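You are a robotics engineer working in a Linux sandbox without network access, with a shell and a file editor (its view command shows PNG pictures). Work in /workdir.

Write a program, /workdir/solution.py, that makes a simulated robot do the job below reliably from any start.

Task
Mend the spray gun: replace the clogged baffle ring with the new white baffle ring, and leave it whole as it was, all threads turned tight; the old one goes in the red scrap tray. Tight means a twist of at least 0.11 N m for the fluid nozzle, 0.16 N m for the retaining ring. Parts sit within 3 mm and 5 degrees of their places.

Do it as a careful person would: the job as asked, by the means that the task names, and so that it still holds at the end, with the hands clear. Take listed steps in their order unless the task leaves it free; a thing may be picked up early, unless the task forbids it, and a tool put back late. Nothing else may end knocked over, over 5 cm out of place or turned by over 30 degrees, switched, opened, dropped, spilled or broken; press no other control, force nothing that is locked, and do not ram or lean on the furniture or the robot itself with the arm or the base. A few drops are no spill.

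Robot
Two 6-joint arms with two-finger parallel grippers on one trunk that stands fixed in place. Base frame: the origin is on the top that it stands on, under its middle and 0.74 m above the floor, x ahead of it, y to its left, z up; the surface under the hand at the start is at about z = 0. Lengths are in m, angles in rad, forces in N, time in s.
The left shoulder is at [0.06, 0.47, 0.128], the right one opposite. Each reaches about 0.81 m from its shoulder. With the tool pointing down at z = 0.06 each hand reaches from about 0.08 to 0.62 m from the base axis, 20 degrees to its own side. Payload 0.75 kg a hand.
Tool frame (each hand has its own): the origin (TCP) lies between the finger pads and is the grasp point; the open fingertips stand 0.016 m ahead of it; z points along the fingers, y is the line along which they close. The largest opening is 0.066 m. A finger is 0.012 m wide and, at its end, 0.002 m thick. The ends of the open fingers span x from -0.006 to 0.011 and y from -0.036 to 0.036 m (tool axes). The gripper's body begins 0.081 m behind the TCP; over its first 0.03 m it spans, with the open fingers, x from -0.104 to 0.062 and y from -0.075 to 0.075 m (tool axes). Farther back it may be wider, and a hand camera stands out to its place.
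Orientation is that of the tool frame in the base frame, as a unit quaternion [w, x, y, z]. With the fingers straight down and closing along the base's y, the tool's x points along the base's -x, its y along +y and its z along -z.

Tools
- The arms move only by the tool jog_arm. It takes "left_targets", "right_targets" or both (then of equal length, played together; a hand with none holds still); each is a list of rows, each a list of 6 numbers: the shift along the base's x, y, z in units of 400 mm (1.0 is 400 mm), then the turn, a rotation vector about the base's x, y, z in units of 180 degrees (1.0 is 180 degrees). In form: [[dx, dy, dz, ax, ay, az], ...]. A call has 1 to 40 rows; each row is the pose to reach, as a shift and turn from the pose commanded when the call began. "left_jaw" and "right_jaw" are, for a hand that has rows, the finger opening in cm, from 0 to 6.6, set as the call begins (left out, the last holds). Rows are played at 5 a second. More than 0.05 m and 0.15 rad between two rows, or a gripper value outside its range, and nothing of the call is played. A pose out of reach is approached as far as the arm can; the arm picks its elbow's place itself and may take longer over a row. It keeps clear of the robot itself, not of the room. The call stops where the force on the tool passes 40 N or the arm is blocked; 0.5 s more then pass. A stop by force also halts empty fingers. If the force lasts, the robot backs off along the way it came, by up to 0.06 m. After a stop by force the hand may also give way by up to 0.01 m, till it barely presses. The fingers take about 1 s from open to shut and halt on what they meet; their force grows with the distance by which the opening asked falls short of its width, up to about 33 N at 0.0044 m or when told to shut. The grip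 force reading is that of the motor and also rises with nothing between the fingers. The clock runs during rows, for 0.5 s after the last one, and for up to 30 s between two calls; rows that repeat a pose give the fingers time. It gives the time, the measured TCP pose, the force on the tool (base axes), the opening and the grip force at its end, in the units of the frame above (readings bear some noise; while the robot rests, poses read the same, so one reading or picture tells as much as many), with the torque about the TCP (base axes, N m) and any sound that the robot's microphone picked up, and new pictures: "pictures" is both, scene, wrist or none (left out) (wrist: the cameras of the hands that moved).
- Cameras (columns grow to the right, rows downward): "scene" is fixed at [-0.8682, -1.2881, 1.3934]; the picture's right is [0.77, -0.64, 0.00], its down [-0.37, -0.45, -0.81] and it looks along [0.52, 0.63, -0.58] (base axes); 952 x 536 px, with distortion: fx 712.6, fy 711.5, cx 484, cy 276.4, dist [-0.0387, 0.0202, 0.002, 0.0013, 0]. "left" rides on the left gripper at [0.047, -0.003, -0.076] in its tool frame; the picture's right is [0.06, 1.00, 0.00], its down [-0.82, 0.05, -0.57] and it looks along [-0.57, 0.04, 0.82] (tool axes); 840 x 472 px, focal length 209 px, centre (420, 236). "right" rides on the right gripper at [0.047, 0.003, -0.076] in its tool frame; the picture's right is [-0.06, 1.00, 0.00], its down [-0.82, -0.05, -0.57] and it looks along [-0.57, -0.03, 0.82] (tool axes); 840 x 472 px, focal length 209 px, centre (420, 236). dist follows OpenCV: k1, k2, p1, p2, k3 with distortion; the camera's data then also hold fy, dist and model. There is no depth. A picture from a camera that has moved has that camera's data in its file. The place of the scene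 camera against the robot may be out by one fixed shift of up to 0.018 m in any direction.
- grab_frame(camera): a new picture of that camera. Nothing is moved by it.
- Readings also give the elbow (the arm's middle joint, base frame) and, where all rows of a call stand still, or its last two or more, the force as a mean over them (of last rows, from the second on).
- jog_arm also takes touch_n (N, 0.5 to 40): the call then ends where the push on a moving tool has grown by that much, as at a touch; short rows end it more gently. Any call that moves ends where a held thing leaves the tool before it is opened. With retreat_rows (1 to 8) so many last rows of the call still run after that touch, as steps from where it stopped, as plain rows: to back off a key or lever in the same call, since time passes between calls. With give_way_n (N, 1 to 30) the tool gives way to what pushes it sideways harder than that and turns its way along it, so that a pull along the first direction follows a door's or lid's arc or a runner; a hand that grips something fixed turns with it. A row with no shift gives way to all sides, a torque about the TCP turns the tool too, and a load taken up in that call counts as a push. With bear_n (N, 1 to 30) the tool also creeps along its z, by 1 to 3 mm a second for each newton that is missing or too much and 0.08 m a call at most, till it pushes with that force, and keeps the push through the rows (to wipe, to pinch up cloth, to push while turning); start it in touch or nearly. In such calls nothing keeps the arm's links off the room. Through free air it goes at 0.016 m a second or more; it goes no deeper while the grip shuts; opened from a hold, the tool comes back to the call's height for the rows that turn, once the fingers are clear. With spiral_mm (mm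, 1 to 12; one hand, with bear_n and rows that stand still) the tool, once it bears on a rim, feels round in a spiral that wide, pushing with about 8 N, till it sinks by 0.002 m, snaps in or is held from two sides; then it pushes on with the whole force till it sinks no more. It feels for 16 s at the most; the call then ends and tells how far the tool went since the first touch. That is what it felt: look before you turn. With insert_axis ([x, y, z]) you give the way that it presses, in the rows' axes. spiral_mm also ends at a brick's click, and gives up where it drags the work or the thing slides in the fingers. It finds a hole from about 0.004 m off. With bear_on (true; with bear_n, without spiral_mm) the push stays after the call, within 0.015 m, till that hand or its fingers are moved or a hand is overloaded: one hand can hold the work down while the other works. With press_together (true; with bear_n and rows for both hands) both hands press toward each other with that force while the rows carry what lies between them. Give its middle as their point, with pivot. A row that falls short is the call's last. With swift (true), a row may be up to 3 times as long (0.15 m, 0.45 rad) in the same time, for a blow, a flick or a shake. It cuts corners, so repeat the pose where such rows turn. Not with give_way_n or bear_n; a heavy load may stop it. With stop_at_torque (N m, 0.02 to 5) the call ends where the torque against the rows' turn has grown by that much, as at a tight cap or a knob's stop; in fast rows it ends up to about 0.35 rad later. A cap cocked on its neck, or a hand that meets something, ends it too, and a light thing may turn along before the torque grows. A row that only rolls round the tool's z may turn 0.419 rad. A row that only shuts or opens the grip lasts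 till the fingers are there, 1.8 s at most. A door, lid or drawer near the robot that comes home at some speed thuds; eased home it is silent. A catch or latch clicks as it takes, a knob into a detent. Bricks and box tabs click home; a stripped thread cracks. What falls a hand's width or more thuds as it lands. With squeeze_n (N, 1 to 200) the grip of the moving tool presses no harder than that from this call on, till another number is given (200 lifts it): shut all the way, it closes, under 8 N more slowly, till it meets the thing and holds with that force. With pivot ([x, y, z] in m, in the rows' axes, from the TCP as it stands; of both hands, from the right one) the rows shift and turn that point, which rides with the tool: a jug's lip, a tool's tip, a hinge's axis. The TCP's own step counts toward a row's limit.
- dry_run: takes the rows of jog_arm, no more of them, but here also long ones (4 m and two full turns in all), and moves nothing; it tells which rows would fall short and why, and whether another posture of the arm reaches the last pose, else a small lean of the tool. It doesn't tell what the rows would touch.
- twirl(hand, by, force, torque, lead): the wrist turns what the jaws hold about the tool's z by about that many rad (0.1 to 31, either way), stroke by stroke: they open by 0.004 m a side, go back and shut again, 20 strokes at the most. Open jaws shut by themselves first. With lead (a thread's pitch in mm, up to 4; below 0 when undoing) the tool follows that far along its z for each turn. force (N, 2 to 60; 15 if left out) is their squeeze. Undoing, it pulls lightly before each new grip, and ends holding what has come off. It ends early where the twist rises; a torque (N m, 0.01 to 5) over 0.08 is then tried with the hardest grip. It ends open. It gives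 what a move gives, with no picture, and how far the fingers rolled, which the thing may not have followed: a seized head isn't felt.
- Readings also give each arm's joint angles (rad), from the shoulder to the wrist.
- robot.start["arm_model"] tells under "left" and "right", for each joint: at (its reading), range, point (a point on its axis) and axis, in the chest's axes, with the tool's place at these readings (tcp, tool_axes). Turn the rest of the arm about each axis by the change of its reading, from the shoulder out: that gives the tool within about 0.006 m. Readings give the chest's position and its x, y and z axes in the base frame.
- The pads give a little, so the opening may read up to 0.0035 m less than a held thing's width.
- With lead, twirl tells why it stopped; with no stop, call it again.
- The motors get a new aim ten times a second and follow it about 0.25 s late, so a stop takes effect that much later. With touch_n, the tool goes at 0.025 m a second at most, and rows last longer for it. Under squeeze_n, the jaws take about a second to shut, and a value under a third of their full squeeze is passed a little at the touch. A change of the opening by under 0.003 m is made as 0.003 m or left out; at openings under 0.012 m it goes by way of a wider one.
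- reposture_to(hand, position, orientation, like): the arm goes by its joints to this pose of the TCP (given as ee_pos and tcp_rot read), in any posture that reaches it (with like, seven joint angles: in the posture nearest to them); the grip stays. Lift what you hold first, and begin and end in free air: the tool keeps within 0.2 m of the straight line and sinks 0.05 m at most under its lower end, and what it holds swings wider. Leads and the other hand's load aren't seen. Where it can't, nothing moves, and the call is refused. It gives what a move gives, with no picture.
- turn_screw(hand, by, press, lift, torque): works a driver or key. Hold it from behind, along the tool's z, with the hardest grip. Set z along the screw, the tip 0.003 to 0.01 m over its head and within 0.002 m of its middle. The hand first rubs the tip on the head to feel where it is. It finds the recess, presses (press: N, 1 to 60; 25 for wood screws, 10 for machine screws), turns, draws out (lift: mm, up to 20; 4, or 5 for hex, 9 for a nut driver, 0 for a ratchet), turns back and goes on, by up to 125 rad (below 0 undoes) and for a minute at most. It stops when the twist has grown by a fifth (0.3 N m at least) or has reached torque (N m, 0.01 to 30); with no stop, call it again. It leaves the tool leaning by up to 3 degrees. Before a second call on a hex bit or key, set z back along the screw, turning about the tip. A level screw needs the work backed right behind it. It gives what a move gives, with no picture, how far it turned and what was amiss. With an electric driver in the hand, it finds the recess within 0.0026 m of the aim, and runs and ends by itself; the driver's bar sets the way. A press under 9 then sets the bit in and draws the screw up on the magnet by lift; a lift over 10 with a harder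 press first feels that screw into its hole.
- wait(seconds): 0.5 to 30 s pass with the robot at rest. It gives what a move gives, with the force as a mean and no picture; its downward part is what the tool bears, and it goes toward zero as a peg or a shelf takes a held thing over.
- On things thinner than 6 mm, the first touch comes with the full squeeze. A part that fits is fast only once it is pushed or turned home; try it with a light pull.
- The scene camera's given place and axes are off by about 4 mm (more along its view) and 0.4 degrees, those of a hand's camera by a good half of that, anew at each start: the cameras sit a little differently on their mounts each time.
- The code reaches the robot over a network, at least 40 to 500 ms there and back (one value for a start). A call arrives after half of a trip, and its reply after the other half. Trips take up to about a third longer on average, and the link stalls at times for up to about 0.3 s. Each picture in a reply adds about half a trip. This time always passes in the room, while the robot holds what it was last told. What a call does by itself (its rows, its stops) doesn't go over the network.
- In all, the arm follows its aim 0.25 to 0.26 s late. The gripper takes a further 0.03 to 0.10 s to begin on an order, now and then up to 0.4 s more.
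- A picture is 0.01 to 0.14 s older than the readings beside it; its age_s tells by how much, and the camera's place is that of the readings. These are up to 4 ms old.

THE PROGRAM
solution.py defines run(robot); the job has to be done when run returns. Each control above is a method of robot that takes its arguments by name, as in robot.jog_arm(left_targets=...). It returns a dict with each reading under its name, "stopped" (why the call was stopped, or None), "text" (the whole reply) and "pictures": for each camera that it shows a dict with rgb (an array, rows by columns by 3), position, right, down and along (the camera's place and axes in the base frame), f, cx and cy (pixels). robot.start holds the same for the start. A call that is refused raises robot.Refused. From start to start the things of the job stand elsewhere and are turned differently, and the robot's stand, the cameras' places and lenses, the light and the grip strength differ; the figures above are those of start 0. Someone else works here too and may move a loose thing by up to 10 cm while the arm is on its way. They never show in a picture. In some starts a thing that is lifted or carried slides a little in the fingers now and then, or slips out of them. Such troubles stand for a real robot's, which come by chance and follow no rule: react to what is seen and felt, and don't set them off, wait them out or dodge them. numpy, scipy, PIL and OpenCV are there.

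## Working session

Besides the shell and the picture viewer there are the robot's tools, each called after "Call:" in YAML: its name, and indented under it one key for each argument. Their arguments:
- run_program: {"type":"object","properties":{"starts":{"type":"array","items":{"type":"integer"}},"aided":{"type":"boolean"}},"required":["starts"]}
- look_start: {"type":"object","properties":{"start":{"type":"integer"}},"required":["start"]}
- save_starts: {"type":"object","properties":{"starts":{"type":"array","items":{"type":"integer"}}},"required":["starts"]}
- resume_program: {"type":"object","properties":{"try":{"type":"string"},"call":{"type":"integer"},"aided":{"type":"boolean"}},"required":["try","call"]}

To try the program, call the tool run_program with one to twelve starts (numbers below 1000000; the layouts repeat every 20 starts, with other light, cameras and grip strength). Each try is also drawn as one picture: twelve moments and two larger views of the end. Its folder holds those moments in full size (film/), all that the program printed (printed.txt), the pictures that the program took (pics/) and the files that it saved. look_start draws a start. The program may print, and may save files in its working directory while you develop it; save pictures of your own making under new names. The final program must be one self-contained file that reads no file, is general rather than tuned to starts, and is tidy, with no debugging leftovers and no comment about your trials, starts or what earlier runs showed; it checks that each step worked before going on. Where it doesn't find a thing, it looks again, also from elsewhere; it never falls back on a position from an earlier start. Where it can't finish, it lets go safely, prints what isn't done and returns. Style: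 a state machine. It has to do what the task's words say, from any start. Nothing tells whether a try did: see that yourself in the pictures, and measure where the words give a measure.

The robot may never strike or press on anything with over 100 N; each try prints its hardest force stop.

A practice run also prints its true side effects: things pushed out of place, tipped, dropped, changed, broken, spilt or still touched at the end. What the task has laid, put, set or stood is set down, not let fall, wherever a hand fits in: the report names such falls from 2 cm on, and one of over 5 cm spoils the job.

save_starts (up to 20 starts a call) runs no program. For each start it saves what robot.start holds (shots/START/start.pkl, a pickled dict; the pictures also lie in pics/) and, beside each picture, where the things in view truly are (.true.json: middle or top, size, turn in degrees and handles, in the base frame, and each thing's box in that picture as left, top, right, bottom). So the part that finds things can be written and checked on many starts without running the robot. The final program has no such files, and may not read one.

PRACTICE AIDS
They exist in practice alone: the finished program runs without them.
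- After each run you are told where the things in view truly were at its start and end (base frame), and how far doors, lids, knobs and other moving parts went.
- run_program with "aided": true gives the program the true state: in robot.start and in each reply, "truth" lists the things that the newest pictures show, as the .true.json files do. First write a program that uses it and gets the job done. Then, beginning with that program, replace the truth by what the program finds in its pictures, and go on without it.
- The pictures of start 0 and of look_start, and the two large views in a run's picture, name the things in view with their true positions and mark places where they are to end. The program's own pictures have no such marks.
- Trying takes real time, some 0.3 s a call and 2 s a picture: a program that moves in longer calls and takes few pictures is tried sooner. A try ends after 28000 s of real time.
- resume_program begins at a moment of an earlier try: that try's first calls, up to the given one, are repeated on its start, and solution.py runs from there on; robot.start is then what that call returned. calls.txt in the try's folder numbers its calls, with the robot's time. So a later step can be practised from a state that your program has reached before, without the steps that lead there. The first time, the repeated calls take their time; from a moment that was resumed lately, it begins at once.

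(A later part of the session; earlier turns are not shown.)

```bash
cd /workdir && ls && wc -l src/* && cat src/10_geometry.py src/20_vision.py
```

```text
__pycache__
dev
good_041.py
pics
runs
shots
solution.py
src
src_031
src_037
src_040
src_041
start0
v
  319 src/10_geometry.py
  239 src/20_vision.py
  114 src/30_models.py
  191 src/40_arm.py
  108 src/45_eye.py
  437 src/50_shop.py
  496 src/60_job.py
 1904 total
"""Mend the spray gun: take its head apart, change the baffle ring and put the head together again.

Each hand finds the things by laying models of them on its own camera's pictures, and corrects its pose
by the same fit. The job is the state machine STATES, at the end of the file.
"""

import collections
import itertools

import cv2
import numpy as np
from scipy.spatial import ConvexHull
from scipy.spatial.transform import Rotation

MM = 0.001
DEG = np.pi / 180
UP = np.array([0.0, 0.0, 1.0])
HEADINGS = np.arange(0, 360, 15) * DEG


# ---------------------------------------------------------------- geometry

def rot(vector):
    return Rotation.from_rotvec(vector).as_matrix()


def rotvec(matrix):
    return Rotation.from_matrix(matrix).as_rotvec()


def unit(vector):
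    return vector / (np.linalg.norm(vector, axis=-1, keepdims=True) + 1e-12)


def ramp(x, low, high):
    return np.clip((x - low) / (high - low), 0, 1)


def wrap(angle, period=2 * np.pi):
    return (angle + period / 2) % period - period / 2


def circle(count):
    angles = np.arange(count) * 2 * np.pi / count
    return np.c_[np.cos(angles), np.sin(angles), np.zeros(count)]


def downward(heading, lean=0.0):
    """Tool orientation with the fingers down, swung forward by `lean`, turned about the vertical."""
    return rot(UP * heading) @ rot([0, -lean, 0]) @ np.diag([-1.0, 1.0, -1.0])


class Pose:
    """A rigid transform; calling it maps points."""

    def __init__(self, R=None, t=(0, 0, 0)):
        self.R = np.eye(3) if R is None else np.array(R, float)
        self.t = np.array(t, float)

    @staticmethod
    def upright(x, y, z=0.0, yaw=0.0):
        return Pose(rot(UP * yaw), [x, y, z])

    def __matmul__(self, other):
        return Pose(self.R @ other.R, self.R @ other.t + self.t)

    def __call__(self, points):
        return np.asarray(points) @ self.R.T + self.t

    def inv(self):
        return Pose(self.R.T, -self.R.T @ self.t)

    def shifted(self, shift):
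        return Pose(self.R, self.t + shift)

    def nudged(self, twist):
        """Turned about its own origin by twist[:3], shifted by twist[3:]."""
        return Pose(rot(twist[:3]) @ self.R, self.t + twist[3:])

    def twist_from(self, other):
        return np.r_[rotvec(self.R @ other.R.T), self.t - other.t]

    @property
    def yaw(self):
        return np.arctan2(-self.R[0, 1], self.R[1, 1])

    @property
    def tilt(self):
        return np.arccos(np.clip(self.R[2, 2], -1, 1))


# ------------------------------------------------------------------ solids
# A solid gives points on its outline as seen from an eye (with their tangents and a point
# inside), and tells which other points it hides. Sizes are given in millimetres.

class Box:
    """A box with rounded edges."""

    def __init__(self, x, y, z, colour=None, radius=0.0, spacing=6.0):
        self.low, self.high = np.sort([x, y, z], axis=1).T * MM
        self.colour, self.radius = colour, radius * MM
        self.middle = (self.low + self.high) / 2
        self.hull = np.array(list(itertools.product(*zip(self.low, self.high))))
        half = (self.high - self.low) / 2 - self.radius
        points, tangents, across = [], [], []
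        for axis in range(3):
            count = int(2 * half[axis] / (spacing * MM))
            first, second = np.eye(3)[(axis + 1) % 3], np.eye(3)[(axis + 2) % 3]
            for a, b in [(1, 1), (1, -1), (-1, 1), (-1, -1)]:
                for along in (np.arange(count) + 0.5) / max(count, 1) * 2 - 1:
                    points.append(self.middle + half * (np.eye(3)[axis] * along + a * first + b * second))
                    tangents.append(np.eye(3)[axis])
                    across.append([a * first, b * second])
        self.points, self.tangents, self.across = map(np.array, (points, tangents, across))

    def outline(self, eye):
        view = np.einsum('nij,nj->ni', self.across, eye - self.points)
        sine = np.minimum(self.radius / (np.linalg.norm(view, axis=1, keepdims=True) + 1e-9), 1)
        view = unit(view)
        side = np.sign(view[:, :1] - view[:, 1:]) * view[:, ::-1] * [-1, 1]
        normal = sine * view + np.sqrt(1 - sine ** 2) * side
        seen = normal.min(axis=1) >= 0
        points = self.points + self.radius * np.einsum('ni,nij->nj', normal, self.across)
        return points[seen], self.tangents[seen], np.tile(self.middle, (seen.sum(), 1))

    def hides(self, eye, points):
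        ray = points - eye + 1e-9
        grow = 0.8 * MM - 0.3 * self.radius
        a, b = (self.low - grow - eye) / ray, (self.high + grow - eye) / ray
        return blocks(ray, np.minimum(a, b).max(axis=1), np.maximum(a, b).min(axis=1))


class Basin(Box):
    """A box that is open at the top."""

    def hides(self, eye, points):
        return np.zeros(len(points), bool)


class Drum:
    """A cylinder about the z axis. `rims` names what of it gives a dependable edge: the far or near
    half of its top rim, the rim of a bore, the near half of its bottom rim, its sides."""

    def __init__(self, radius, z, colour=None, rims='far near', count=48):
        self.radius, (self.bottom, self.top) = radius * MM, np.array(z) * MM
        self.colour, self.rims = colour, rims.split()
        self.out = circle(count)
        self.hull = np.vstack([self.out * self.radius + UP * z for z in (self.bottom, self.top)])

    def outline(self, eye):
        facing = self.out @ eye > self.radius
        parts = []
        for name, z, seen, inside in [('far', self.top, ~facing, 0), ('near', self.top, facing, 0),
                                      ('bore', self.top, facing | ~facing, 2), ('bottom', self.bottom, facing, 0)]:
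            if name in self.rims:
                rim = self.out[seen] * self.radius
                parts.append((rim + UP * z, np.cross(UP, self.out[seen]), rim * inside + UP * z))
        distance = np.hypot(eye[0], eye[1])
        if 'sides' in self.rims and distance > 1.3 * self.radius:
            heights = np.arange(self.bottom + 2 * MM, self.top - MM, 3 * MM)[:, None] * UP
            for sign in (-1, 1):
                angle = np.arctan2(eye[1], eye[0]) + sign * np.arccos(self.radius / distance)
                foot = self.radius * np.array([np.cos(angle), np.sin(angle), 0])
                parts.append((foot + heights, np.tile(UP, (len(heights), 1)), heights))
        return tuple(np.vstack(column) for column in zip(*parts))

    def hides(self, eye, points):
        ray = points - eye + 1e-9
        grow = 0.6 * MM
        a, b = (ray[:, :2] ** 2).sum(axis=1), ray[:, :2] @ eye[:2]
        square = b * b - a * (eye[:2] @ eye[:2] - (self.radius + grow) ** 2)
        root = np.sqrt(np.maximum(square, 0))
        low, high = (self.bottom - grow - eye[2]) / ray[:, 2], (self.top + grow - eye[2]) / ray[:, 2]
        return (square > 0) & blocks(ray, np.maximum((-b - root) / a, np.minimum(low, high)),
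                                     np.minimum((-b + root) / a, np.maximum(low, high)))


class Holes:
    """Eight dark holes in a circle on a level face."""

    colour = 'hole'

    def __init__(self, pitch, radius, z):
        self.middles = np.repeat(circle(8) * pitch + UP * z, 8, axis=0) * MM
        self.hull = self.middles + np.tile(circle(8), (8, 1)) * radius * MM

    def outline(self, eye):
        return self.hull, np.cross(UP, unit(self.hull - self.middles)), self.middles

    def hides(self, eye, points):
        return np.zeros(len(points), bool)


class Convex:
    """The convex hull of some corners."""

    def __init__(self, corners):
        self.hull = np.array(corners) * MM
        self.middle = self.hull.mean(axis=0)
        self.planes = np.unique(ConvexHull(self.hull).equations.round(9), axis=0)

    def hides(self, eye, points):
        ray = points - eye
        slope = ray @ self.planes[:, :3].T + 1e-12
        crossing = (0.6 * MM - self.planes @ np.r_[eye, 1]) / slope
        return blocks(ray, np.where(slope < 0, crossing, -9).max(axis=1), np.where(slope > 0, crossing, 9).min(axis=1))


class Turned:
    """A body of revolution that gives its outer outline from any side. It is made of convex pieces,
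    each a list of (radius, z)."""

    def __init__(self, colour, *pieces):
        self.colour = colour
        self.pieces = [Convex(np.vstack([circle(24) * radius + UP * z for radius, z in piece])) for piece in pieces]
        self.hull = np.vstack([piece.hull for piece in self.pieces])

    def outline(self, eye):
        parts = []
        for piece in self.pieces:
            rays, (along, *across) = piece.hull - eye, np.linalg.svd([piece.middle - eye])[2]
            flat = rays @ np.transpose(across) / (rays @ along)[:, None] * np.linalg.norm(piece.middle - eye)
            order = cv2.convexHull(np.float32(flat / MM), returnPoints=False)[:, 0]
            order = np.r_[order, order[0]]
            lengths = np.r_[0, np.cumsum(np.linalg.norm(np.diff(flat[order], axis=0), axis=1))]
            place = np.interp(np.arange(0, lengths[-1], 1.8 * MM), lengths, np.arange(len(order)))
            first, second = piece.hull[order[place.astype(int)]], piece.hull[order[place.astype(int) + 1]]
            points = first + (place % 1)[:, None] * (second - first)
            free = ~np.any([other.hides(eye, 2 * points - eye) & (other is not piece) for other in self.pieces], axis=0)
            parts.append((points[free], unit(second - first)[free], np.tile(piece.middle, (free.sum(), 1))))
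        return tuple(np.vstack(column) for column in zip(*parts))

    def hides(self, eye, points):
        return np.any([piece.hides(eye, points) for piece in self.pieces], axis=0)


class Wedge(Convex):
    """A block that tapers in x from its foot to its top; all its edges in sight count."""

    colour = 'metal'

    def __init__(self, foot, top, y, z):
        super().__init__([[a, b, height] for height, x in zip(z, (foot, top)) for a in x for b in y])
        corners = self.hull
        on = abs(np.c_[corners, np.ones(8)] @ self.planes.T) < 1e-7
        points, tangents, faces = [], [], []
        for a, b in itertools.combinations(range(8), 2):
            edge = corners[b] - corners[a]
            if (on[a] & on[b]).sum() == 2 and np.linalg.norm(edge) > 4 * MM:
                for share in (0.2, 0.4, 0.6, 0.8):
                    points.append(corners[a] + share * edge)
                    tangents.append(unit(edge))
                    faces.append(on[a] & on[b])
        self.points, self.tangents, self.faces = map(np.array, (points, tangents, faces))

    def outline(self, eye):
        seen = (self.faces & (self.planes @ np.r_[eye, 1] > 0)).any(axis=1)
        return self.points[seen], self.tangents[seen], np.tile(self.middle, (seen.sum(), 1))


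class Finger:
    """The three straight edges of a fingertip as the hand camera sees them, in the tool frame."""

    CORNERS = np.array([[14.9, 17.0, -20], [8.05, 0.4, 16.2], [-1.8, 0.0, 15.3], [-14.8, 3.6, -19.7]]) * MM
    colour = 'dark'

    def __init__(self, side, gap):
        self.corners = (self.CORNERS + [0, gap / 2, 0]) * [1, side, 1]

    def outline(self, eye):
        points, tangents = [], []
        for i, shares in enumerate([np.linspace(.1, .93, 14), np.linspace(.25, .75, 4), np.linspace(.07, .95, 14)]):
            edge = self.corners[i + 1] - self.corners[i]
            points.append(self.corners[i] + shares[:, None] * edge)
            tangents.append(np.tile(unit(edge), (len(shares), 1)))
        points = np.vstack(points)
        return points, np.vstack(tangents), np.tile(self.corners.mean(axis=0), (len(points), 1))

    def hides(self, eye, points):
        return np.zeros(len(points), bool)


class Blind:
    """A solid that only hides others."""

    colour = None

    def __init__(self, solid):
        self.hides = solid.hides


def blocks(ray, enter, leave):
    return (enter < leave) & (leave > 0) & (enter < 1 - 2.5 * MM / np.linalg.norm(ray, axis=1))


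class Body:
    """Solids at a pose. `slack` is how far a fit may expect it to be from its prior: turn (3), shift (3)."""

    def __init__(self, solids, pose, slack=(0,) * 6):
        self.solids, self.pose, self.slack = solids, pose, np.array(slack, float)
        self.prior = None
        self.support = self.edges = 0.0

    def seen(self, share, least):
        """Whether the last fit found enough of its outline."""
        return self.support > max(share * self.edges, least)

    def shadow(self):
        return Body([Blind(solid) for solid in self.solids], self.pose)


def slack(tilt=0.0, yaw=0.0, xy=0.0, z=0.0):
    return np.array([tilt * DEG, tilt * DEG, yaw * DEG, xy * MM, xy * MM, z * MM])


def grid(reach, step):
    """All twists within a reach, a step apart."""
    axes = [np.arange(-round(r / s), round(r / s) + 1) * s if r else [0.0] for r, s in zip(reach, step)]
    return np.stack(np.meshgrid(*axes), axis=-1).reshape(-1, 6)


# ------------------------------------------------------------------ vision

COARSE, MEDIUM, FINE = [16, 12, 10, 8, 6, 4, 3, 2, 2], [8, 6, 4, 3, 2, 2], [3, 3, 2, 2]     # pixels, fit by fit


class View:
    """A hand camera's picture, with maps of how much each pixel looks like each material."""

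    TABLE = (-0.05, -0.12)      # log(red / green), log(blue / green) of the bench top

    def __init__(self, picture):
        self.rgb = np.asarray(picture['rgb'])
        self.focal = np.array([picture['f'], picture.get('fy', picture['f'])])
        self.centre = np.array([picture['cx'], picture['cy']]) - 0.5
        if 'dist' in picture:
            matrix = np.array([[self.focal[0], 0, self.centre[0]], [0, self.focal[1], self.centre[1]], [0, 0, 1]])
            self.rgb = cv2.undistort(self.rgb, matrix, np.asarray(picture['dist'], float))
        self.size = np.array(self.rgb.shape[1::-1])
        image = cv2.GaussianBlur(self.rgb.astype(np.float32), (0, 0), 0.6)
        self.glare = ramp(image[..., 2], 235, 250) * ramp(image[..., 2] - image[..., 0], 10, 30)     # washed-out blue
        red, blue = self.chroma(image)
        bench = ((abs(red - self.TABLE[0]) < 0.075) & (abs(blue - self.TABLE[1]) < 0.1)
                 & (image[..., 1] > 60) & (image[..., 1] < 235))
        if bench.mean() > 0.03:
            cast = [self.TABLE[0] - np.median(red[bench]), 0, self.TABLE[1] - np.median(blue[bench])]
            image *= np.exp(cast).astype(np.float32)
        self.image = image
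        self.red, self.blue = self.chroma(image)
        self.maps = {}
        self.covered = np.zeros(self.rgb.shape[:2], np.uint8)

    @staticmethod
    def chroma(image):
        logs = np.log(image + 8)
        return logs[..., 0] - logs[..., 1], logs[..., 2] - logs[..., 1]

    def material(self, name):
        if name not in self.maps:
            red, blue, light = self.red, self.blue, self.image.max(axis=2)
            self.maps[name] = {
                'vice': lambda: ramp(blue, -0.02, 0.2) * ramp(red, -0.75, -0.45),
                'ring': lambda: np.maximum(ramp(-red, 0.25, 0.5) * ramp(blue, -0.15, 0.05), self.glare),
                'brass': lambda: ramp(-blue, 0.25, 0.6) * ramp(red, -0.25, -0.05) * ramp(-blue - 1.5 * red, -0.1, 0.15),
                'wood': lambda: ramp(red - blue, 0.15, 0.42) * ramp(-red, -0.5, -0.35),
                'red': lambda: ramp(red, 0.15, 0.5) * ramp(blue + 0.5 * red, -0.1, 0.1),
                'paper': lambda: np.maximum(ramp(red, -0.01, 0.03) * ramp(light, 70, 100), ramp(light, 242, 250))
                * ramp(-red, -0.16, -0.12) * ramp(blue, -0.2, -0.15),
                'dark': lambda: ramp(-light, -110, -60),
            }[name]().astype(np.float32)
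        return self.maps[name]

    def project(self, points):
        """Pixels of points in the camera frame."""
        return points[..., :2] / np.maximum(points[..., 2:], 1e-3) * self.focal + self.centre

    def on_level(self, camera, pixels, z):
        """Where the rays through the pixels meet the height z, and whether they go down to it."""
        pixels = np.atleast_2d(pixels)
        rays = np.c_[(pixels - self.centre) / self.focal, np.ones(len(pixels))] @ camera.R.T
        return camera.t + rays * ((z - camera.t[2]) / np.minimum(rays[:, 2:], -1e-3)), rays[:, 2] < -0.1

    @staticmethod
    def sample(image, pixels):
        pixels = pixels.astype(np.float32)
        return cv2.remap(image, pixels[..., 0], pixels[..., 1], cv2.INTER_LINEAR, borderMode=cv2.BORDER_REPLICATE)

    def change(self, image, pixels, way):
        return self.sample(image, pixels - way) - self.sample(image, pixels + way)

    def cover_fingers(self, mount, gap):
        for side in (-1, 1):
            a, b, c, d = self.project(mount.inv()(Finger(side, gap).corners))
            far = [[self.centre[0] + side * 2000, a[1] - 25], a + [0, -12]]
            outline = np.array(far + [a, b, c, c + 4 * (d - c), [self.centre[0] + side * 2000, 2000]])
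            cv2.fillPoly(self.covered, [outline.astype(np.int32)], 1)
        self.covered = cv2.dilate(self.covered, np.ones((5, 5), np.uint8))

    def paint(self, points, inside=1, edge=7):
        """Mask the edge of the outline of some points in the camera frame; mask its inside, clear it or leave it."""
        if points[:, 2].min() > 0.005:
            outline = cv2.convexHull(self.project(points).round().astype(np.int32))
            if inside is not None:
                cv2.fillConvexPoly(self.covered, outline, inside)
            cv2.polylines(self.covered, [outline], True, 1, edge)

    def cover(self, camera, body):
        """Mask a body, all but a bore that is wide enough to look through."""
        place = camera.inv() @ body.pose
        self.paint(place(np.vstack([solid.hull for solid in body.solids])))
        for solid in body.solids:
            if isinstance(solid, Drum) and 'bore' in solid.rims and solid.radius > 10 * MM:
                self.paint(place(solid.out * solid.radius + UP * solid.top), 0)

    def find_edges(self, pixels, normals, colour, reach):
        """Along each outward normal: how far off the material ends, and how surely (0 to 1).
        Shiny metal has no colour of its own: any sharp step close by is taken for its edge."""
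        steps = np.arange(-reach - 4, reach + 4.01, 0.5)
        lines = pixels[:, None] + steps[:, None] * normals[:, None]
        sideways = (normals[:, ::-1] * [-1, 1])[:, None]
        shade = sum(self.sample(self.image, lines + k * sideways) for k in (-1, 0, 1)) / 3
        inner = np.arange(8, len(steps) - 8)
        if colour == 'metal':
            drop = np.linalg.norm(shade[:, inner - 2] - shade[:, inner + 2], axis=2)
            drop = drop / (drop + 20) * (reach <= 4)
        elif colour == 'hole':
            drop = np.maximum((shade[:, inner + 2] - shade[:, inner - 2]).sum(axis=2), 0)
            drop = drop / (drop + 35) * (reach <= 4)
        else:
            share = sum(self.sample(self.material(colour), lines + k * sideways) for k in (-1, 0, 1)) / 3
            drop = sum(share[:, inner - k] - share[:, inner + k] for k in (2, 3, 4)) / 3
        best = np.argmax(drop - 0.25 * (steps[inner] / reach) ** 2, axis=1)
        rows, window = np.arange(len(pixels)), np.arange(-5, 6)
        shade = shade[rows[:, None], inner[best][:, None] + window]
        step = shade[:, 1:3].mean(axis=1) - shade[:, -3:-1].mean(axis=1)
        slope = np.einsum('nkc,nc->nk', shade[:, :-2] - shade[:, 2:], unit(step))
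        slope = np.maximum(slope - 0.4 * slope.max(axis=1, keepdims=True), 0) + 1e-9
        offsets = steps[inner[best]] + 0.5 * (slope @ window[1:-1]) / slope.sum(axis=1)
        return offsets, ramp(drop[rows, best], 0.2, 0.6) * ramp(np.linalg.norm(step, axis=1), 8, 35)

    def outlines(self, camera, bodies):
        """The outline points in sight, as (body, colour, points, pixels, outward normals)."""
        pieces = []
        for body in bodies:
            eye = body.pose.inv()(camera.t)
            for solid in body.solids:
                if solid.colour:
                    points, tangents, inside = solid.outline(eye)
                    pieces.append((body, solid, body.pose(points), tangents @ body.pose.R.T, body.pose(inside)))
        if not pieces:
            return []
        points, tangents, inside = (np.vstack([piece[k] for piece in pieces]) for k in (2, 3, 4))
        owner = np.repeat(np.arange(len(pieces)), [len(piece[2]) for piece in pieces])
        to_camera = camera.inv()
        pixels = self.project(to_camera(points))
        normals = unit(self.project(to_camera(points + 1e-4 * tangents)) - pixels)[:, ::-1] * [-1, 1]
        normals *= np.sign(((pixels - self.project(to_camera(inside))) * normals).sum(axis=1))[:, None]
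        seen = ((to_camera(points)[:, 2] > 0.02) & (pixels > 4).all(axis=1) & (pixels < self.size - 5).all(axis=1)
                & (abs((unit(points - camera.t) * tangents).sum(axis=1)) < 0.97))
        seen[seen] = self.covered[tuple(np.round(pixels[seen]).astype(int).T[::-1])] == 0
        for body in bodies:
            local = body.pose.inv()
            eye, others = local(camera.t), local(points)
            for solid in body.solids:
                own = np.array([piece[0] is body and piece[1] is solid for piece in pieces])[owner]
                seen &= own | ~solid.hides(eye, others)
        chosen = [seen & (owner == k) for k in range(len(pieces))]
        return [(piece[0], piece[1].colour, points[c], pixels[c], normals[c])
                for piece, c in zip(pieces, chosen) if c.any()]

    def edginess(self, pixels, normals, colour, span):
        """How much the material seems to end at each pixel, across the given normals."""
        if colour == 'metal':
            across, along = (np.linalg.norm(self.change(self.image, pixels, span * way), axis=-1)
                             for way in (normals, normals[:, ::-1] * [-1, 1]))
            score = (across - along) / (across + along + 10 * span)
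        elif colour == 'hole':
            rise = -self.change(self.image, pixels, span * normals).sum(axis=-1)
            score = rise / (abs(rise) + 35 * span)
        else:
            score = self.change(self.material(colour), pixels, (span + 0.5) * normals)
        return score * (self.sample(self.covered, pixels) == 0) * ((pixels > 0) & (pixels < self.size)).all(axis=-1)

    def score(self, camera, bodies, twists, others, span):
        """How well the bodies' outlines lie on the picture's edges after each twist about the first one's origin."""
        origin, turns = bodies[0].pose.t, Rotation.from_rotvec(twists[:, :3]).as_matrix()
        score, count = np.zeros(len(twists)), 10
        for owner, colour, points, _, normals in self.outlines(camera, [*bodies, *others]):
            if owner in bodies:
                moved = (points - origin) @ turns.transpose(0, 2, 1) + origin + twists[:, None, 3:]
                score += self.edginess(self.project(camera.inv()(moved)), normals, colour, span).sum(axis=1)
                count += len(points)
        return score / count

    def search(self, camera, bodies, reach, step, others=(), span=1.0):
        return search([(self, camera)], bodies, reach, step, others, span)

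    def fit(self, tool, mount, tool_slack, bodies, reaches, start=None):
        """Lay the bodies' outlines on the picture's edges by moving the tool and the bodies within
        their slack. Returns the tool's pose; updates each body's pose and support."""
        slacks = np.concatenate([tool_slack] + [body.slack for body in bodies])
        priors = [tool] + [body.prior or body.pose for body in bodies]
        tool = start or tool
        for reach in reaches:
            camera = tool @ mount
            hessian, gradient = np.eye(len(slacks)), np.zeros(len(slacks))
            for body in bodies:
                body.support = body.edges = 0.0
            for body, colour, points, pixels, normals in self.outlines(camera, bodies):
                offsets, trust = self.find_edges(pixels, normals, colour, reach)
                body.support += (trust * (abs(offsets) < 1.2)).sum()
                body.edges += len(offsets)
                depth = camera.inv()(points)[:, 2:]
                pull = np.c_[normals * self.focal, -((pixels - self.centre) * normals).sum(axis=1)] / depth @ camera.R.T
                jacobian = np.zeros((len(points), len(slacks)))
                jacobian[:, :6] = -np.c_[np.cross(points - tool.t, pull), pull]
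                column = 6 * (1 + bodies.index(body))
                jacobian[:, column:column + 6] = np.c_[np.cross(points - body.pose.t, pull), pull]
                jacobian *= slacks
                spread = max(0.5, reach / 3)
                weights = trust / (spread ** 2 + offsets ** 2)
                hessian += jacobian.T @ (jacobian * weights[:, None])
                gradient += jacobian.T @ (weights * offsets)
            poses = [tool] + [body.pose for body in bodies]
            drift = np.concatenate([pose.twist_from(prior) for pose, prior in zip(poses, priors)])
            step = np.linalg.solve(hessian, gradient - drift / np.maximum(slacks, 1e-6) * (slacks > 0)) * slacks
            tool = tool.nudged(step[:6])
            for body, twist in zip(bodies, step[6:].reshape(-1, 6)):
                body.pose = body.pose.nudged(twist)
        return tool

    def island(self, camera, point):
        """How clearly something else than wood lies at a point, with wood all round it (0 to 1)."""
        core, shore = (self.project(camera.inv()(point + circle(24) * radius))[None] for radius in (2 * MM, 16 * MM))
        free = self.sample(self.covered, shore) == 0
        around = (self.sample(self.material('wood'), shore) * free).sum() / (free.sum() + 1)
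        return ramp(around, 0.55, 0.8) * ramp(around - self.sample(self.material('wood'), core).mean(), 0.25, 0.55)

    def blobs(self, camera, colour, z, least=12):
        """The patches of a material, largest first, as points at the height z."""
        mask = ((self.material(colour) > 0.6) & (self.covered == 0)).astype(np.uint8)
        mask = cv2.morphologyEx(mask, cv2.MORPH_OPEN, np.ones((2, 2)))
        count, labels, stats, _ = cv2.connectedComponentsWithStats(mask)
        found = []
        for label in sorted(range(1, count), key=lambda k: -stats[k, cv2.CC_STAT_AREA])[:20]:
            if stats[label, cv2.CC_STAT_AREA] >= least:
                points, below = self.on_level(camera, np.argwhere(labels == label)[:, ::-1], z)
                if below.mean() > 0.5:
                    found.append(points[below])
        return found


def search(shots, bodies, reach, step, others=(), span=1.0):
    """The twist that best lays the bodies on some views, each with its camera's pose, and its score."""
    twists = grid(reach, step)
    score = np.mean([view.score(camera, bodies, twists, others, span) for view, camera in shots], axis=0)
    score -= 0.02 * ((twists / np.maximum(reach, 1e-9)) ** 2).sum(axis=1)
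    return twists[score.argmax()], score.max()
```

```bash
cd /workdir && cat src/30_models.py src/40_arm.py
```

```text
# ------------------------------------------------------------------ things
# The gun's frame stands on the bench under the spray axis, with x away from the grip.
# A part's frame is at the middle of its underside.

class Station:
    """A thing on the bench that a hand takes its bearings from. It is looked for around patches
    of a colour that lie at `mark` in its frame, and looks the same after a turn by `period`.
    A `crown` is what it bears at first, and tells its ends apart."""

    def __init__(self, name, solids=(), colour=None, mark=(0, 0, 0), period=0, floor=0, crown=()):
        self.name, self.solids, self.colour, self.period, self.crown = name, solids, colour, period, crown
        self.mark, self.floor = np.array(mark) * MM, floor * MM


class Part:
    """A part of the gun's head. `postures` gives its solids for each tilt (in degrees) at which it can lie.
    In millimetres: its width between the pads; how far the fingertips stay above its underside; the heights
    of that underside on the gun where it is home, where it rests before it is screwed on, and where it clears
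    all; and its place along the board. `contrast` is how well it stands out on the bench."""

    def __init__(self, name, postures, width, tip, home, rest, clear, spot=0, tight=0.0, period=0, contrast=1.0):
        self.name, self.tight, self.period, self.contrast = name, tight, period * DEG, contrast
        self.postures = {tilt * DEG: solids for tilt, solids in postures.items()}
        self.solids, self.shape, *_ = postures.values()
        self.width, self.tip, self.home, self.rest, self.clear, self.spot = (
            np.array([width, tip, home, rest, clear, spot]) * MM)
        self.guided = self.rest + 0.2 * (self.clear - self.rest)       # below this it can only slide home
        self.radius = self.solids[0].radius
        self.hull = np.vstack([solid.hull for solid in self.solids])
        self.height = self.hull[:, 2].max()
        self.middle = UP * min(self.height / 2, self.tip + 5 * MM)

    def posture(self, pose):
        return min(self.postures, key=lambda tilt: abs(tilt - pose.tilt))

    def on_side(self, pose):
        return 0 < self.posture(pose) < np.pi

    def body(self, pose):
        return Body(self.postures[self.posture(pose)], pose)

    def turns(self):
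        """The orientations in which it is looked for on the bench."""
        return [rot(UP * yaw) @ rot([tilt, 0, 0]) for tilt in self.postures
                for yaw in (np.arange(0, 360, 30) * DEG if 0 < tilt < np.pi else [0.0])]

    def resting(self, R, point):
        """Its pose, turned by R, with its middle over a point and its lowest edge at that point's height."""
        return Pose(R, point - np.r_[(R @ self.middle)[:2], (self.hull @ R[2]).min()])

    def settled(self, pose, z):
        """How it comes to lie on a level at z when it is let go at a pose."""
        R = rot(unit(np.cross(UP, pose.R[:, 2])) * (self.posture(pose) - pose.tilt)) @ pose.R
        return self.resting(R, np.r_[pose(self.middle)[:2], z])

    def grasp(self, pose, heading, lean):
        """The tool's pose for taking it. Aslant or on its side, it is taken across its axis."""
        if np.sin(pose.tilt) > 0.2:
            heading += wrap(np.arctan2(pose.R[1, 2], pose.R[0, 2]) - heading, np.pi)
            point, deeper = pose(self.middle), np.clip(self.radius - 10 * MM, 0, 6 * MM) * self.on_side(pose)
        else:
            foot = pose.t - UP * self.height * bool(self.posture(pose))
            point, deeper = foot + UP * (self.tip + 5 * MM * (np.cos(lean) + abs(np.sin(lean)))), 0.0
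        return Pose(downward(heading, lean), point) @ Pose(t=UP * deeper - PAD)


PAD = np.array([3, 0, 11]) * MM                                 # the middle of the pads, in the tool frame
GUN = Station('spray gun', [
    Box((-128.3, 40.1), (-50, 50), (0, 9.5), 'vice', 3),
    Box((-114.2, -51.1), (15.4, 38.4), (8, 82.7), 'vice', 3.1),
    Box((-114.2, -51.1), (-15.4, -38.4), (8, 82.7), 'vice', 3.1),
    Box((-114, -49), (-15, 15), (60, 85)), Box((-150, 0), (-11, 11), (60, 90)), Box((-90, 0), (-8, 8), (100, 112)),
    Box((0, 40), (-10, 10), (40, 125)), Box((-112, -52), (-66, -58), (45, 55)), Drum(14, (12, 130))],
    'vice', (-55, 0, 30), 2 * np.pi, 9.5, crown=[Drum(23.4, (136.3, 160.3), 'ring', 'far')])
BOARD = Station('parts board', [Box((-110, 110), (-60, 60), (0, 8), 'wood', spacing=8)], 'wood', (0, 0, 8), np.pi, 8)
TRAY = Station('scrap tray', [Basin((-65, 65), (-50, 50), (0, 28), 'red', 3)], 'red', (0, 0, 20), np.pi, 4)
BENCH = Station('bench')
PERCH = Station('top of the gun')                               # where a part that has fallen may hang askew
POST = [Drum(18.2, (132, 144.6)), Drum(4.5, (145, 162)), Drum(4.04, (160, 165.1), 'metal', count=16)]
NECK = [Drum(18.2, (132, 144.6), 'metal')] + POST[1:]          # its rim is dependable only where it is bare
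PIN = np.array([-75, 20, 14.5]) * MM                            # where the spare baffle sits on the board
PIN_RADIUS = 7.5 * MM

RING = Part('retaining ring',
            {0: [Drum(23.4, (0, 24), 'ring'), Drum(14.17, (23, 24), 'ring', 'bore')],
             90: [Turned('ring', [(23.4, 0), (23.4, 24)])],
             180: [Drum(23.4, (24, 0), 'ring'), Drum(19, (1, 0), 'metal', 'bore')]},
            45.2, 5, 136.3, 141.3, 194, 82, tight=0.16)
CAP = Part('air cap',
           {0: [Drum(16.2, (0, 2.5), 'brass', 'bottom'), Drum(13.65, (2, 27.1), 'brass', 'far'),
                Drum(3.3, (26, 27.1), 'metal', 'bore', 16), Wedge((7.3, 13.1), (10.5, 12.9), (-3.8, 3.8), (27.1, 37.8)),
                Wedge((-7.3, -13.1), (-10.5, -12.9), (-3.8, 3.8), (27.1, 37.8))],
            **dict.fromkeys((96, 133), [Turned('brass', [(16.2, 0), (16.2, 2.5)], [(13.65, 2), (13.65, 27.1)])])},
           27, 11, 152.8, 152.8, 184, 33, period=180)
NOZZLE = Part('fluid nozzle',
              {0: [Drum(9.8, (0, 13.2), 'metal', 'far near bottom', 32), Drum(6, (13, 18)),
                   Drum(1.97, (20, 27.8), 'metal', count=16)],
               90: [Turned('metal', [(7, 0), (7, 13.2), (1.8, 22.5)],       # slim, as its flanks mirror the bench
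                           [(1.8, 22), (1.8, 27.8)])],
               119: [Turned('metal', [(9.2, 0), (9.2, 13.2)], [(6, 13), (1.8, 22.5), (1.8, 27.8)]),
                     Drum(4.8, (1, 0), 'metal', 'bore', 20)]},
              18.5, 3, 152.8, 157.3, 168, -20, tight=0.11, contrast=0.62)
OLD_BAFFLE, NEW_BAFFLE = (
    Part(name,
         {0: [Drum(16.5, (0, 8.4), 'metal', 'far'), Drum(5.04, (7, 8.4), 'metal', 'bore', 20), Holes(11.5, 1.7, 8.4)],
          90: [Turned('metal', [(16.5, 0), (16.5, 8.4)])],
          180: [Drum(16.5, (8.4, 0), 'metal', 'far'), Drum(5.04, (1, 0), 'metal', 'bore', 20)]},
         32, 2.3, 145, 145, 168, period=45)
    for name in ('clogged baffle ring', 'white baffle ring'))

MOUNTS = {'right': Pose(rot([-0.4683, -0.4975, 1.5752]), [0.047, 0.003, -0.076]),
          'left': Pose(rot([-0.4903, -0.4607, 1.4596]), [0.047, -0.003, -0.076])}


# --------------------------------------------------------------------- arm

class Trouble(Exception):
    """A step did not work."""


class Arm:
    """One arm, moved in joint space so that each joint's friction and sag can be allowed for."""

    JOINTS = [0, 1, 3, 4, 5, 6]
    STICTION = np.array([3.5, 6.5, 8, 3.5, 4.5, 4]) * 1e-3     # how far the aim leads a moving joint
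    BURDEN = np.array([0, 0.36, 0, 0, 0, 0])                    # and how much farther for each radian of sag
    SCATTER = np.array([2, 4, 4, 2, 2.5, 2]) * 1e-3            # how well a joint that moves can be placed
    TOLERANCE = np.array([0.6 * DEG, 0.6 * DEG, 1.0 * DEG, 0.4 * MM, 0.4 * MM, 1.5 * MM])
    WRIST_STIFFNESS = 9.5                                       # N m per rad
    FRICTION_N = 14                                             # an upward force over this is a true touch
    SUBSETS = [np.array(s) for s in itertools.product([False, True], repeat=6)]

    def __init__(self, robot, side):
        self.robot, self.side = robot, side
        model, chest = robot.start['arm_model'][side], np.array(robot.start['chest position'])
        self.rest, self.limits, points, axes = (np.array(model[key], float)[self.JOINTS]
                                                for key in ('at', 'range', 'point', 'axis'))
        self.signs = np.where([1, 0, 0, 1, 0, 1], np.sign(axes[0, 2]), 1)       # the left arm is a mirror image
        self.rest, self.points, self.axes = self.rest * self.signs, points + chest, unit(axes) * self.signs[:, None]
        self.shoulder = self.points[1]
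        self.rest_pose = Pose(Rotation.from_matrix(np.array(model['tool_axes']).T).as_matrix(), model['tcp'] + chest)
        self.error = np.zeros(6)                                # from the pose that is read to the true one
        self.sag = np.array([0, -16, -9, 0, 0, 0]) * 1e-3
        self.adrift = True                                      # whether the commanded pose is in doubt
        self.take(robot.start)
        self.command, self.aim = Pose(downward(0), self.read.t), self.joints + self.sag

    def take(self, reply):
        self.posture = list(reply[self.side + '_joint angles'])
        self.joints = np.array(self.posture)[self.JOINTS] * self.signs
        self.gap = reply[self.side + '_finger_gap']
        self.torque = np.array(reply[self.side + '_wrist_torque'])
        self.leaning = reply[self.side + '_wrist_force'][2] > self.FRICTION_N
        self.read = self.forward(self.joints)[0]

    @property
    def pose(self):
        return self.read.nudged(self.error)

    def forward(self, joints):
        pose, axes, points = Pose(), [], []
        for angle, point, axis in zip(joints - self.rest, self.points, self.axes):
            axes.append(pose.R @ axis)
            points.append(pose(point))
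            turn = rot(axis * angle)
            pose = pose @ Pose(turn, point - turn @ point)
        pose = pose @ self.rest_pose
        return pose, np.c_[axes, np.cross(axes, pose.t - np.array(points))].T

    def solve(self, pose, joints):
        """The joint readings at a true pose, next to the given ones; None where it is out of reach."""
        goal = Pose(rot(-self.error[:3]) @ pose.R, pose.t - self.error[3:])
        for _ in range(25):
            there, jacobian = self.forward(joints)
            miss = goal.twist_from(there)
            if np.linalg.norm(miss) < 1e-5:
                joints = wrap(joints)
                inside = (joints > self.limits[:, 0] + 0.05) & (joints < self.limits[:, 1] - 0.05)
                return joints if inside.all() and 0.4 < joints[2] < 2.76 else None
            step = np.linalg.solve(jacobian.T @ jacobian + 1e-6 * np.eye(6), jacobian.T @ miss)
            joints = joints + step / max(1, abs(step).max() / 0.3)
        return None

    def reach(self, pose):
        """The joint readings at a true pose, in the elbow-up posture."""
        x, y, _ = pose.t - self.shoulder
        azimuth = np.arctan2(y, x)
        return self.solve(pose, np.array([azimuth, 0.2, 1.2, 0, 1.7, wrap(azimuth - pose.yaw)]))

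    def elbow(self, joints):
        turned = rot(self.axes[0] * (joints[0] - self.rest[0])) @ rot(self.axes[1] * (joints[1] - self.rest[1]))
        return self.shoulder + turned @ (self.points[2] - self.shoulder)

    def anchor(self, pose):
        """Go to a pose in free air by an absolute order, so that the commanded pose is known."""
        x, y, z, w = Rotation.from_matrix(pose.R).as_quat()
        self.take(self.robot.reposture_to(hand=self.side, position=pose.t.tolist(), orientation=[w, x, y, z],
                                          like=self.posture))
        aim = self.solve(pose.nudged(self.error), self.joints)
        self.command, self.aim, self.adrift = pose, self.joints if aim is None else aim, False

    def play(self, aims, jaw=None, **options):
        """Send joint aims as rows, with more between them where a step is too long."""
        if jaw is not None:
            options[self.side + '_jaw'] = round(float(jaw) * 100, 2)
        steps = [(self.aim, self.command)]
        for aim in aims:
            last, twist = steps[-1][0], self.forward(aim)[0].twist_from(steps[-1][1])
            count = int(max(np.linalg.norm(twist[:3]) / 0.142, np.linalg.norm(twist[3:]) / 0.04)) + 1
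            steps += [(between, self.forward(between)[0]) for between in np.linspace(last, aim, count + 1)[1:]]
        for first in range(1, len(steps), 40):
            twists = [pose.twist_from(self.command) for _, pose in steps[first:first + 40]]
            rows = [np.r_[twist[3:] / 0.4, twist[:3] / np.pi].tolist() for twist in twists]
            reply = self.robot.jog_arm(**{self.side + '_targets': rows}, **options)
            self.take(reply)
            self.aim, self.command = steps[first:first + 40][-1]
            if reply['stopped']:
                self.aim, self.command, self.adrift = self.joints, self.read, True
                raise Trouble(f'the {self.side} arm was stopped: {reply["stopped"]}')
            if np.linalg.norm(self.command.t - self.read.t) > 0.04:
                self.aim, self.command, self.adrift = self.joints, self.read, True
                self.anchor(self.read)
                raise Trouble(f'the {self.side} arm has fallen short')

    def follow(self, path, learn=0.25):
        """Run through joint positions, each joint's aim leading by its friction; end relaxed."""
        path = np.array(path)
        friction = self.STICTION + self.BURDEN * np.clip(-self.sag, 0.005, 0.025)
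        lead = np.clip(np.diff(path, axis=0, prepend=[self.joints]) / 1e-4, -1, 1) * friction
        aims = list(path + self.sag + lead)
        self.play(aims + [aims[-1]] * 2 + [path[-1] + self.sag])
        if not self.leaning:
            self.sag += learn * np.clip(path[-1] - self.joints, -0.015, 0.015)

    def glide(self, target, pace=25 * MM):
        """Take the tool along a straight line, while the wrist's joints turn evenly to where they end."""
        end, path = self.reach(target), []
        if end is None:
            raise Trouble(f'the {self.side} arm cannot reach {target.t.round(3)}')
        way = self.forward(end)[0].t - self.read.t
        count = int(max(np.linalg.norm(way) / pace, abs(end - self.joints).max() / 0.09)) + 1
        for share in np.arange(1, count + 1) / count:
            joints = self.joints + share * (end - self.joints)
            for _ in range(5):
                there, jacobian = self.forward(joints)
                joints[:3] += np.linalg.lstsq(jacobian[3:, :3], self.read.t + share * way - there.t, rcond=0.02)[0]
            path.append(joints)
        self.follow(path)

    def miss(self, target):
        """How many tolerances the tool is from a pose."""
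        return np.linalg.norm(target.twist_from(self.pose) / self.TOLERANCE)

    def trim(self, target, learn=0.25):
        """Make a small move with just those joints that promise the closest result."""
        jacobian = self.forward(self.joints)[1] / self.TOLERANCE[:, None]
        wanted = target.twist_from(self.pose) / self.TOLERANCE
        options = []
        for subset in self.SUBSETS:
            step = np.zeros(6)
            step[subset] = np.linalg.lstsq(jacobian[:, subset], wanted, rcond=None)[0]
            cost = ((wanted - jacobian @ step) ** 2).sum() + ((jacobian * self.SCATTER * subset) ** 2).sum()
            options.append((cost, step))
        step = min(options, key=lambda option: option[0])[1]
        count = 2 + int(np.linalg.norm(wanted[3:] * self.TOLERANCE[3:]) / (3 * MM))
        if step.any():
            self.follow([self.joints + step * (k + 1) / count for k in range(count)], learn)
        return step.any()

    def settle(self, target, within=1.2, tries=6):
        """Trim until the tool is within so many tolerances of a pose, or just over what it comes down on."""
        if np.linalg.norm(target.t - self.pose.t) > 12 * MM or self.miss(target) > 40:
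            self.glide(target)
        for _ in range(tries):
            if self.leaning:
                target = Pose(target.R, [*target.t[:2], self.pose.t[2] + 2 * MM])
            if self.miss(target) < within or not self.trim(target):
                break

    def stir(self, target, radius):
        """Spiral out from a pose, and back to it the other way round."""
        shares = np.linspace(0.15, 1, 13)
        offsets = radius * np.sqrt(shares) * np.exp(3.5j * np.pi * shares)
        path = [self.solve(target.shifted([offset.real, offset.imag, 0]), self.joints)
                for offset in [*offsets, *offsets[-2::-1], 0]]
        if all(joints is not None for joints in path):
            self.follow(path, learn=0)

    def roll(self, angle, press=0.0):
        """Turn the wrist alone (positive is clockwise from above), aiming `press` lower."""
        down = np.linalg.solve(self.forward(self.joints)[1], [0, 0, 0, 0, 0, -press])
        count = int(abs(angle) / 0.14) + 1
        aims = [self.aim + down + np.eye(6)[5] * angle * (k + 1) / count for k in range(count)]
        self.play(aims)

    def effort(self):
        """The wrist's clockwise twist, friction included: by its motor, and by how far it trails its aim."""
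        return (self.torque[2] + self.WRIST_STIFFNESS * (self.aim[5] - self.joints[5] - 0.004)) / 2

    def jaws(self, gap, squeeze=None):
        """Open to a gap, or shut with a force, holding still."""
        options = {'squeeze_n': squeeze} if squeeze else {}
        self.play([self.aim] * 6, jaw=gap, **options)
```

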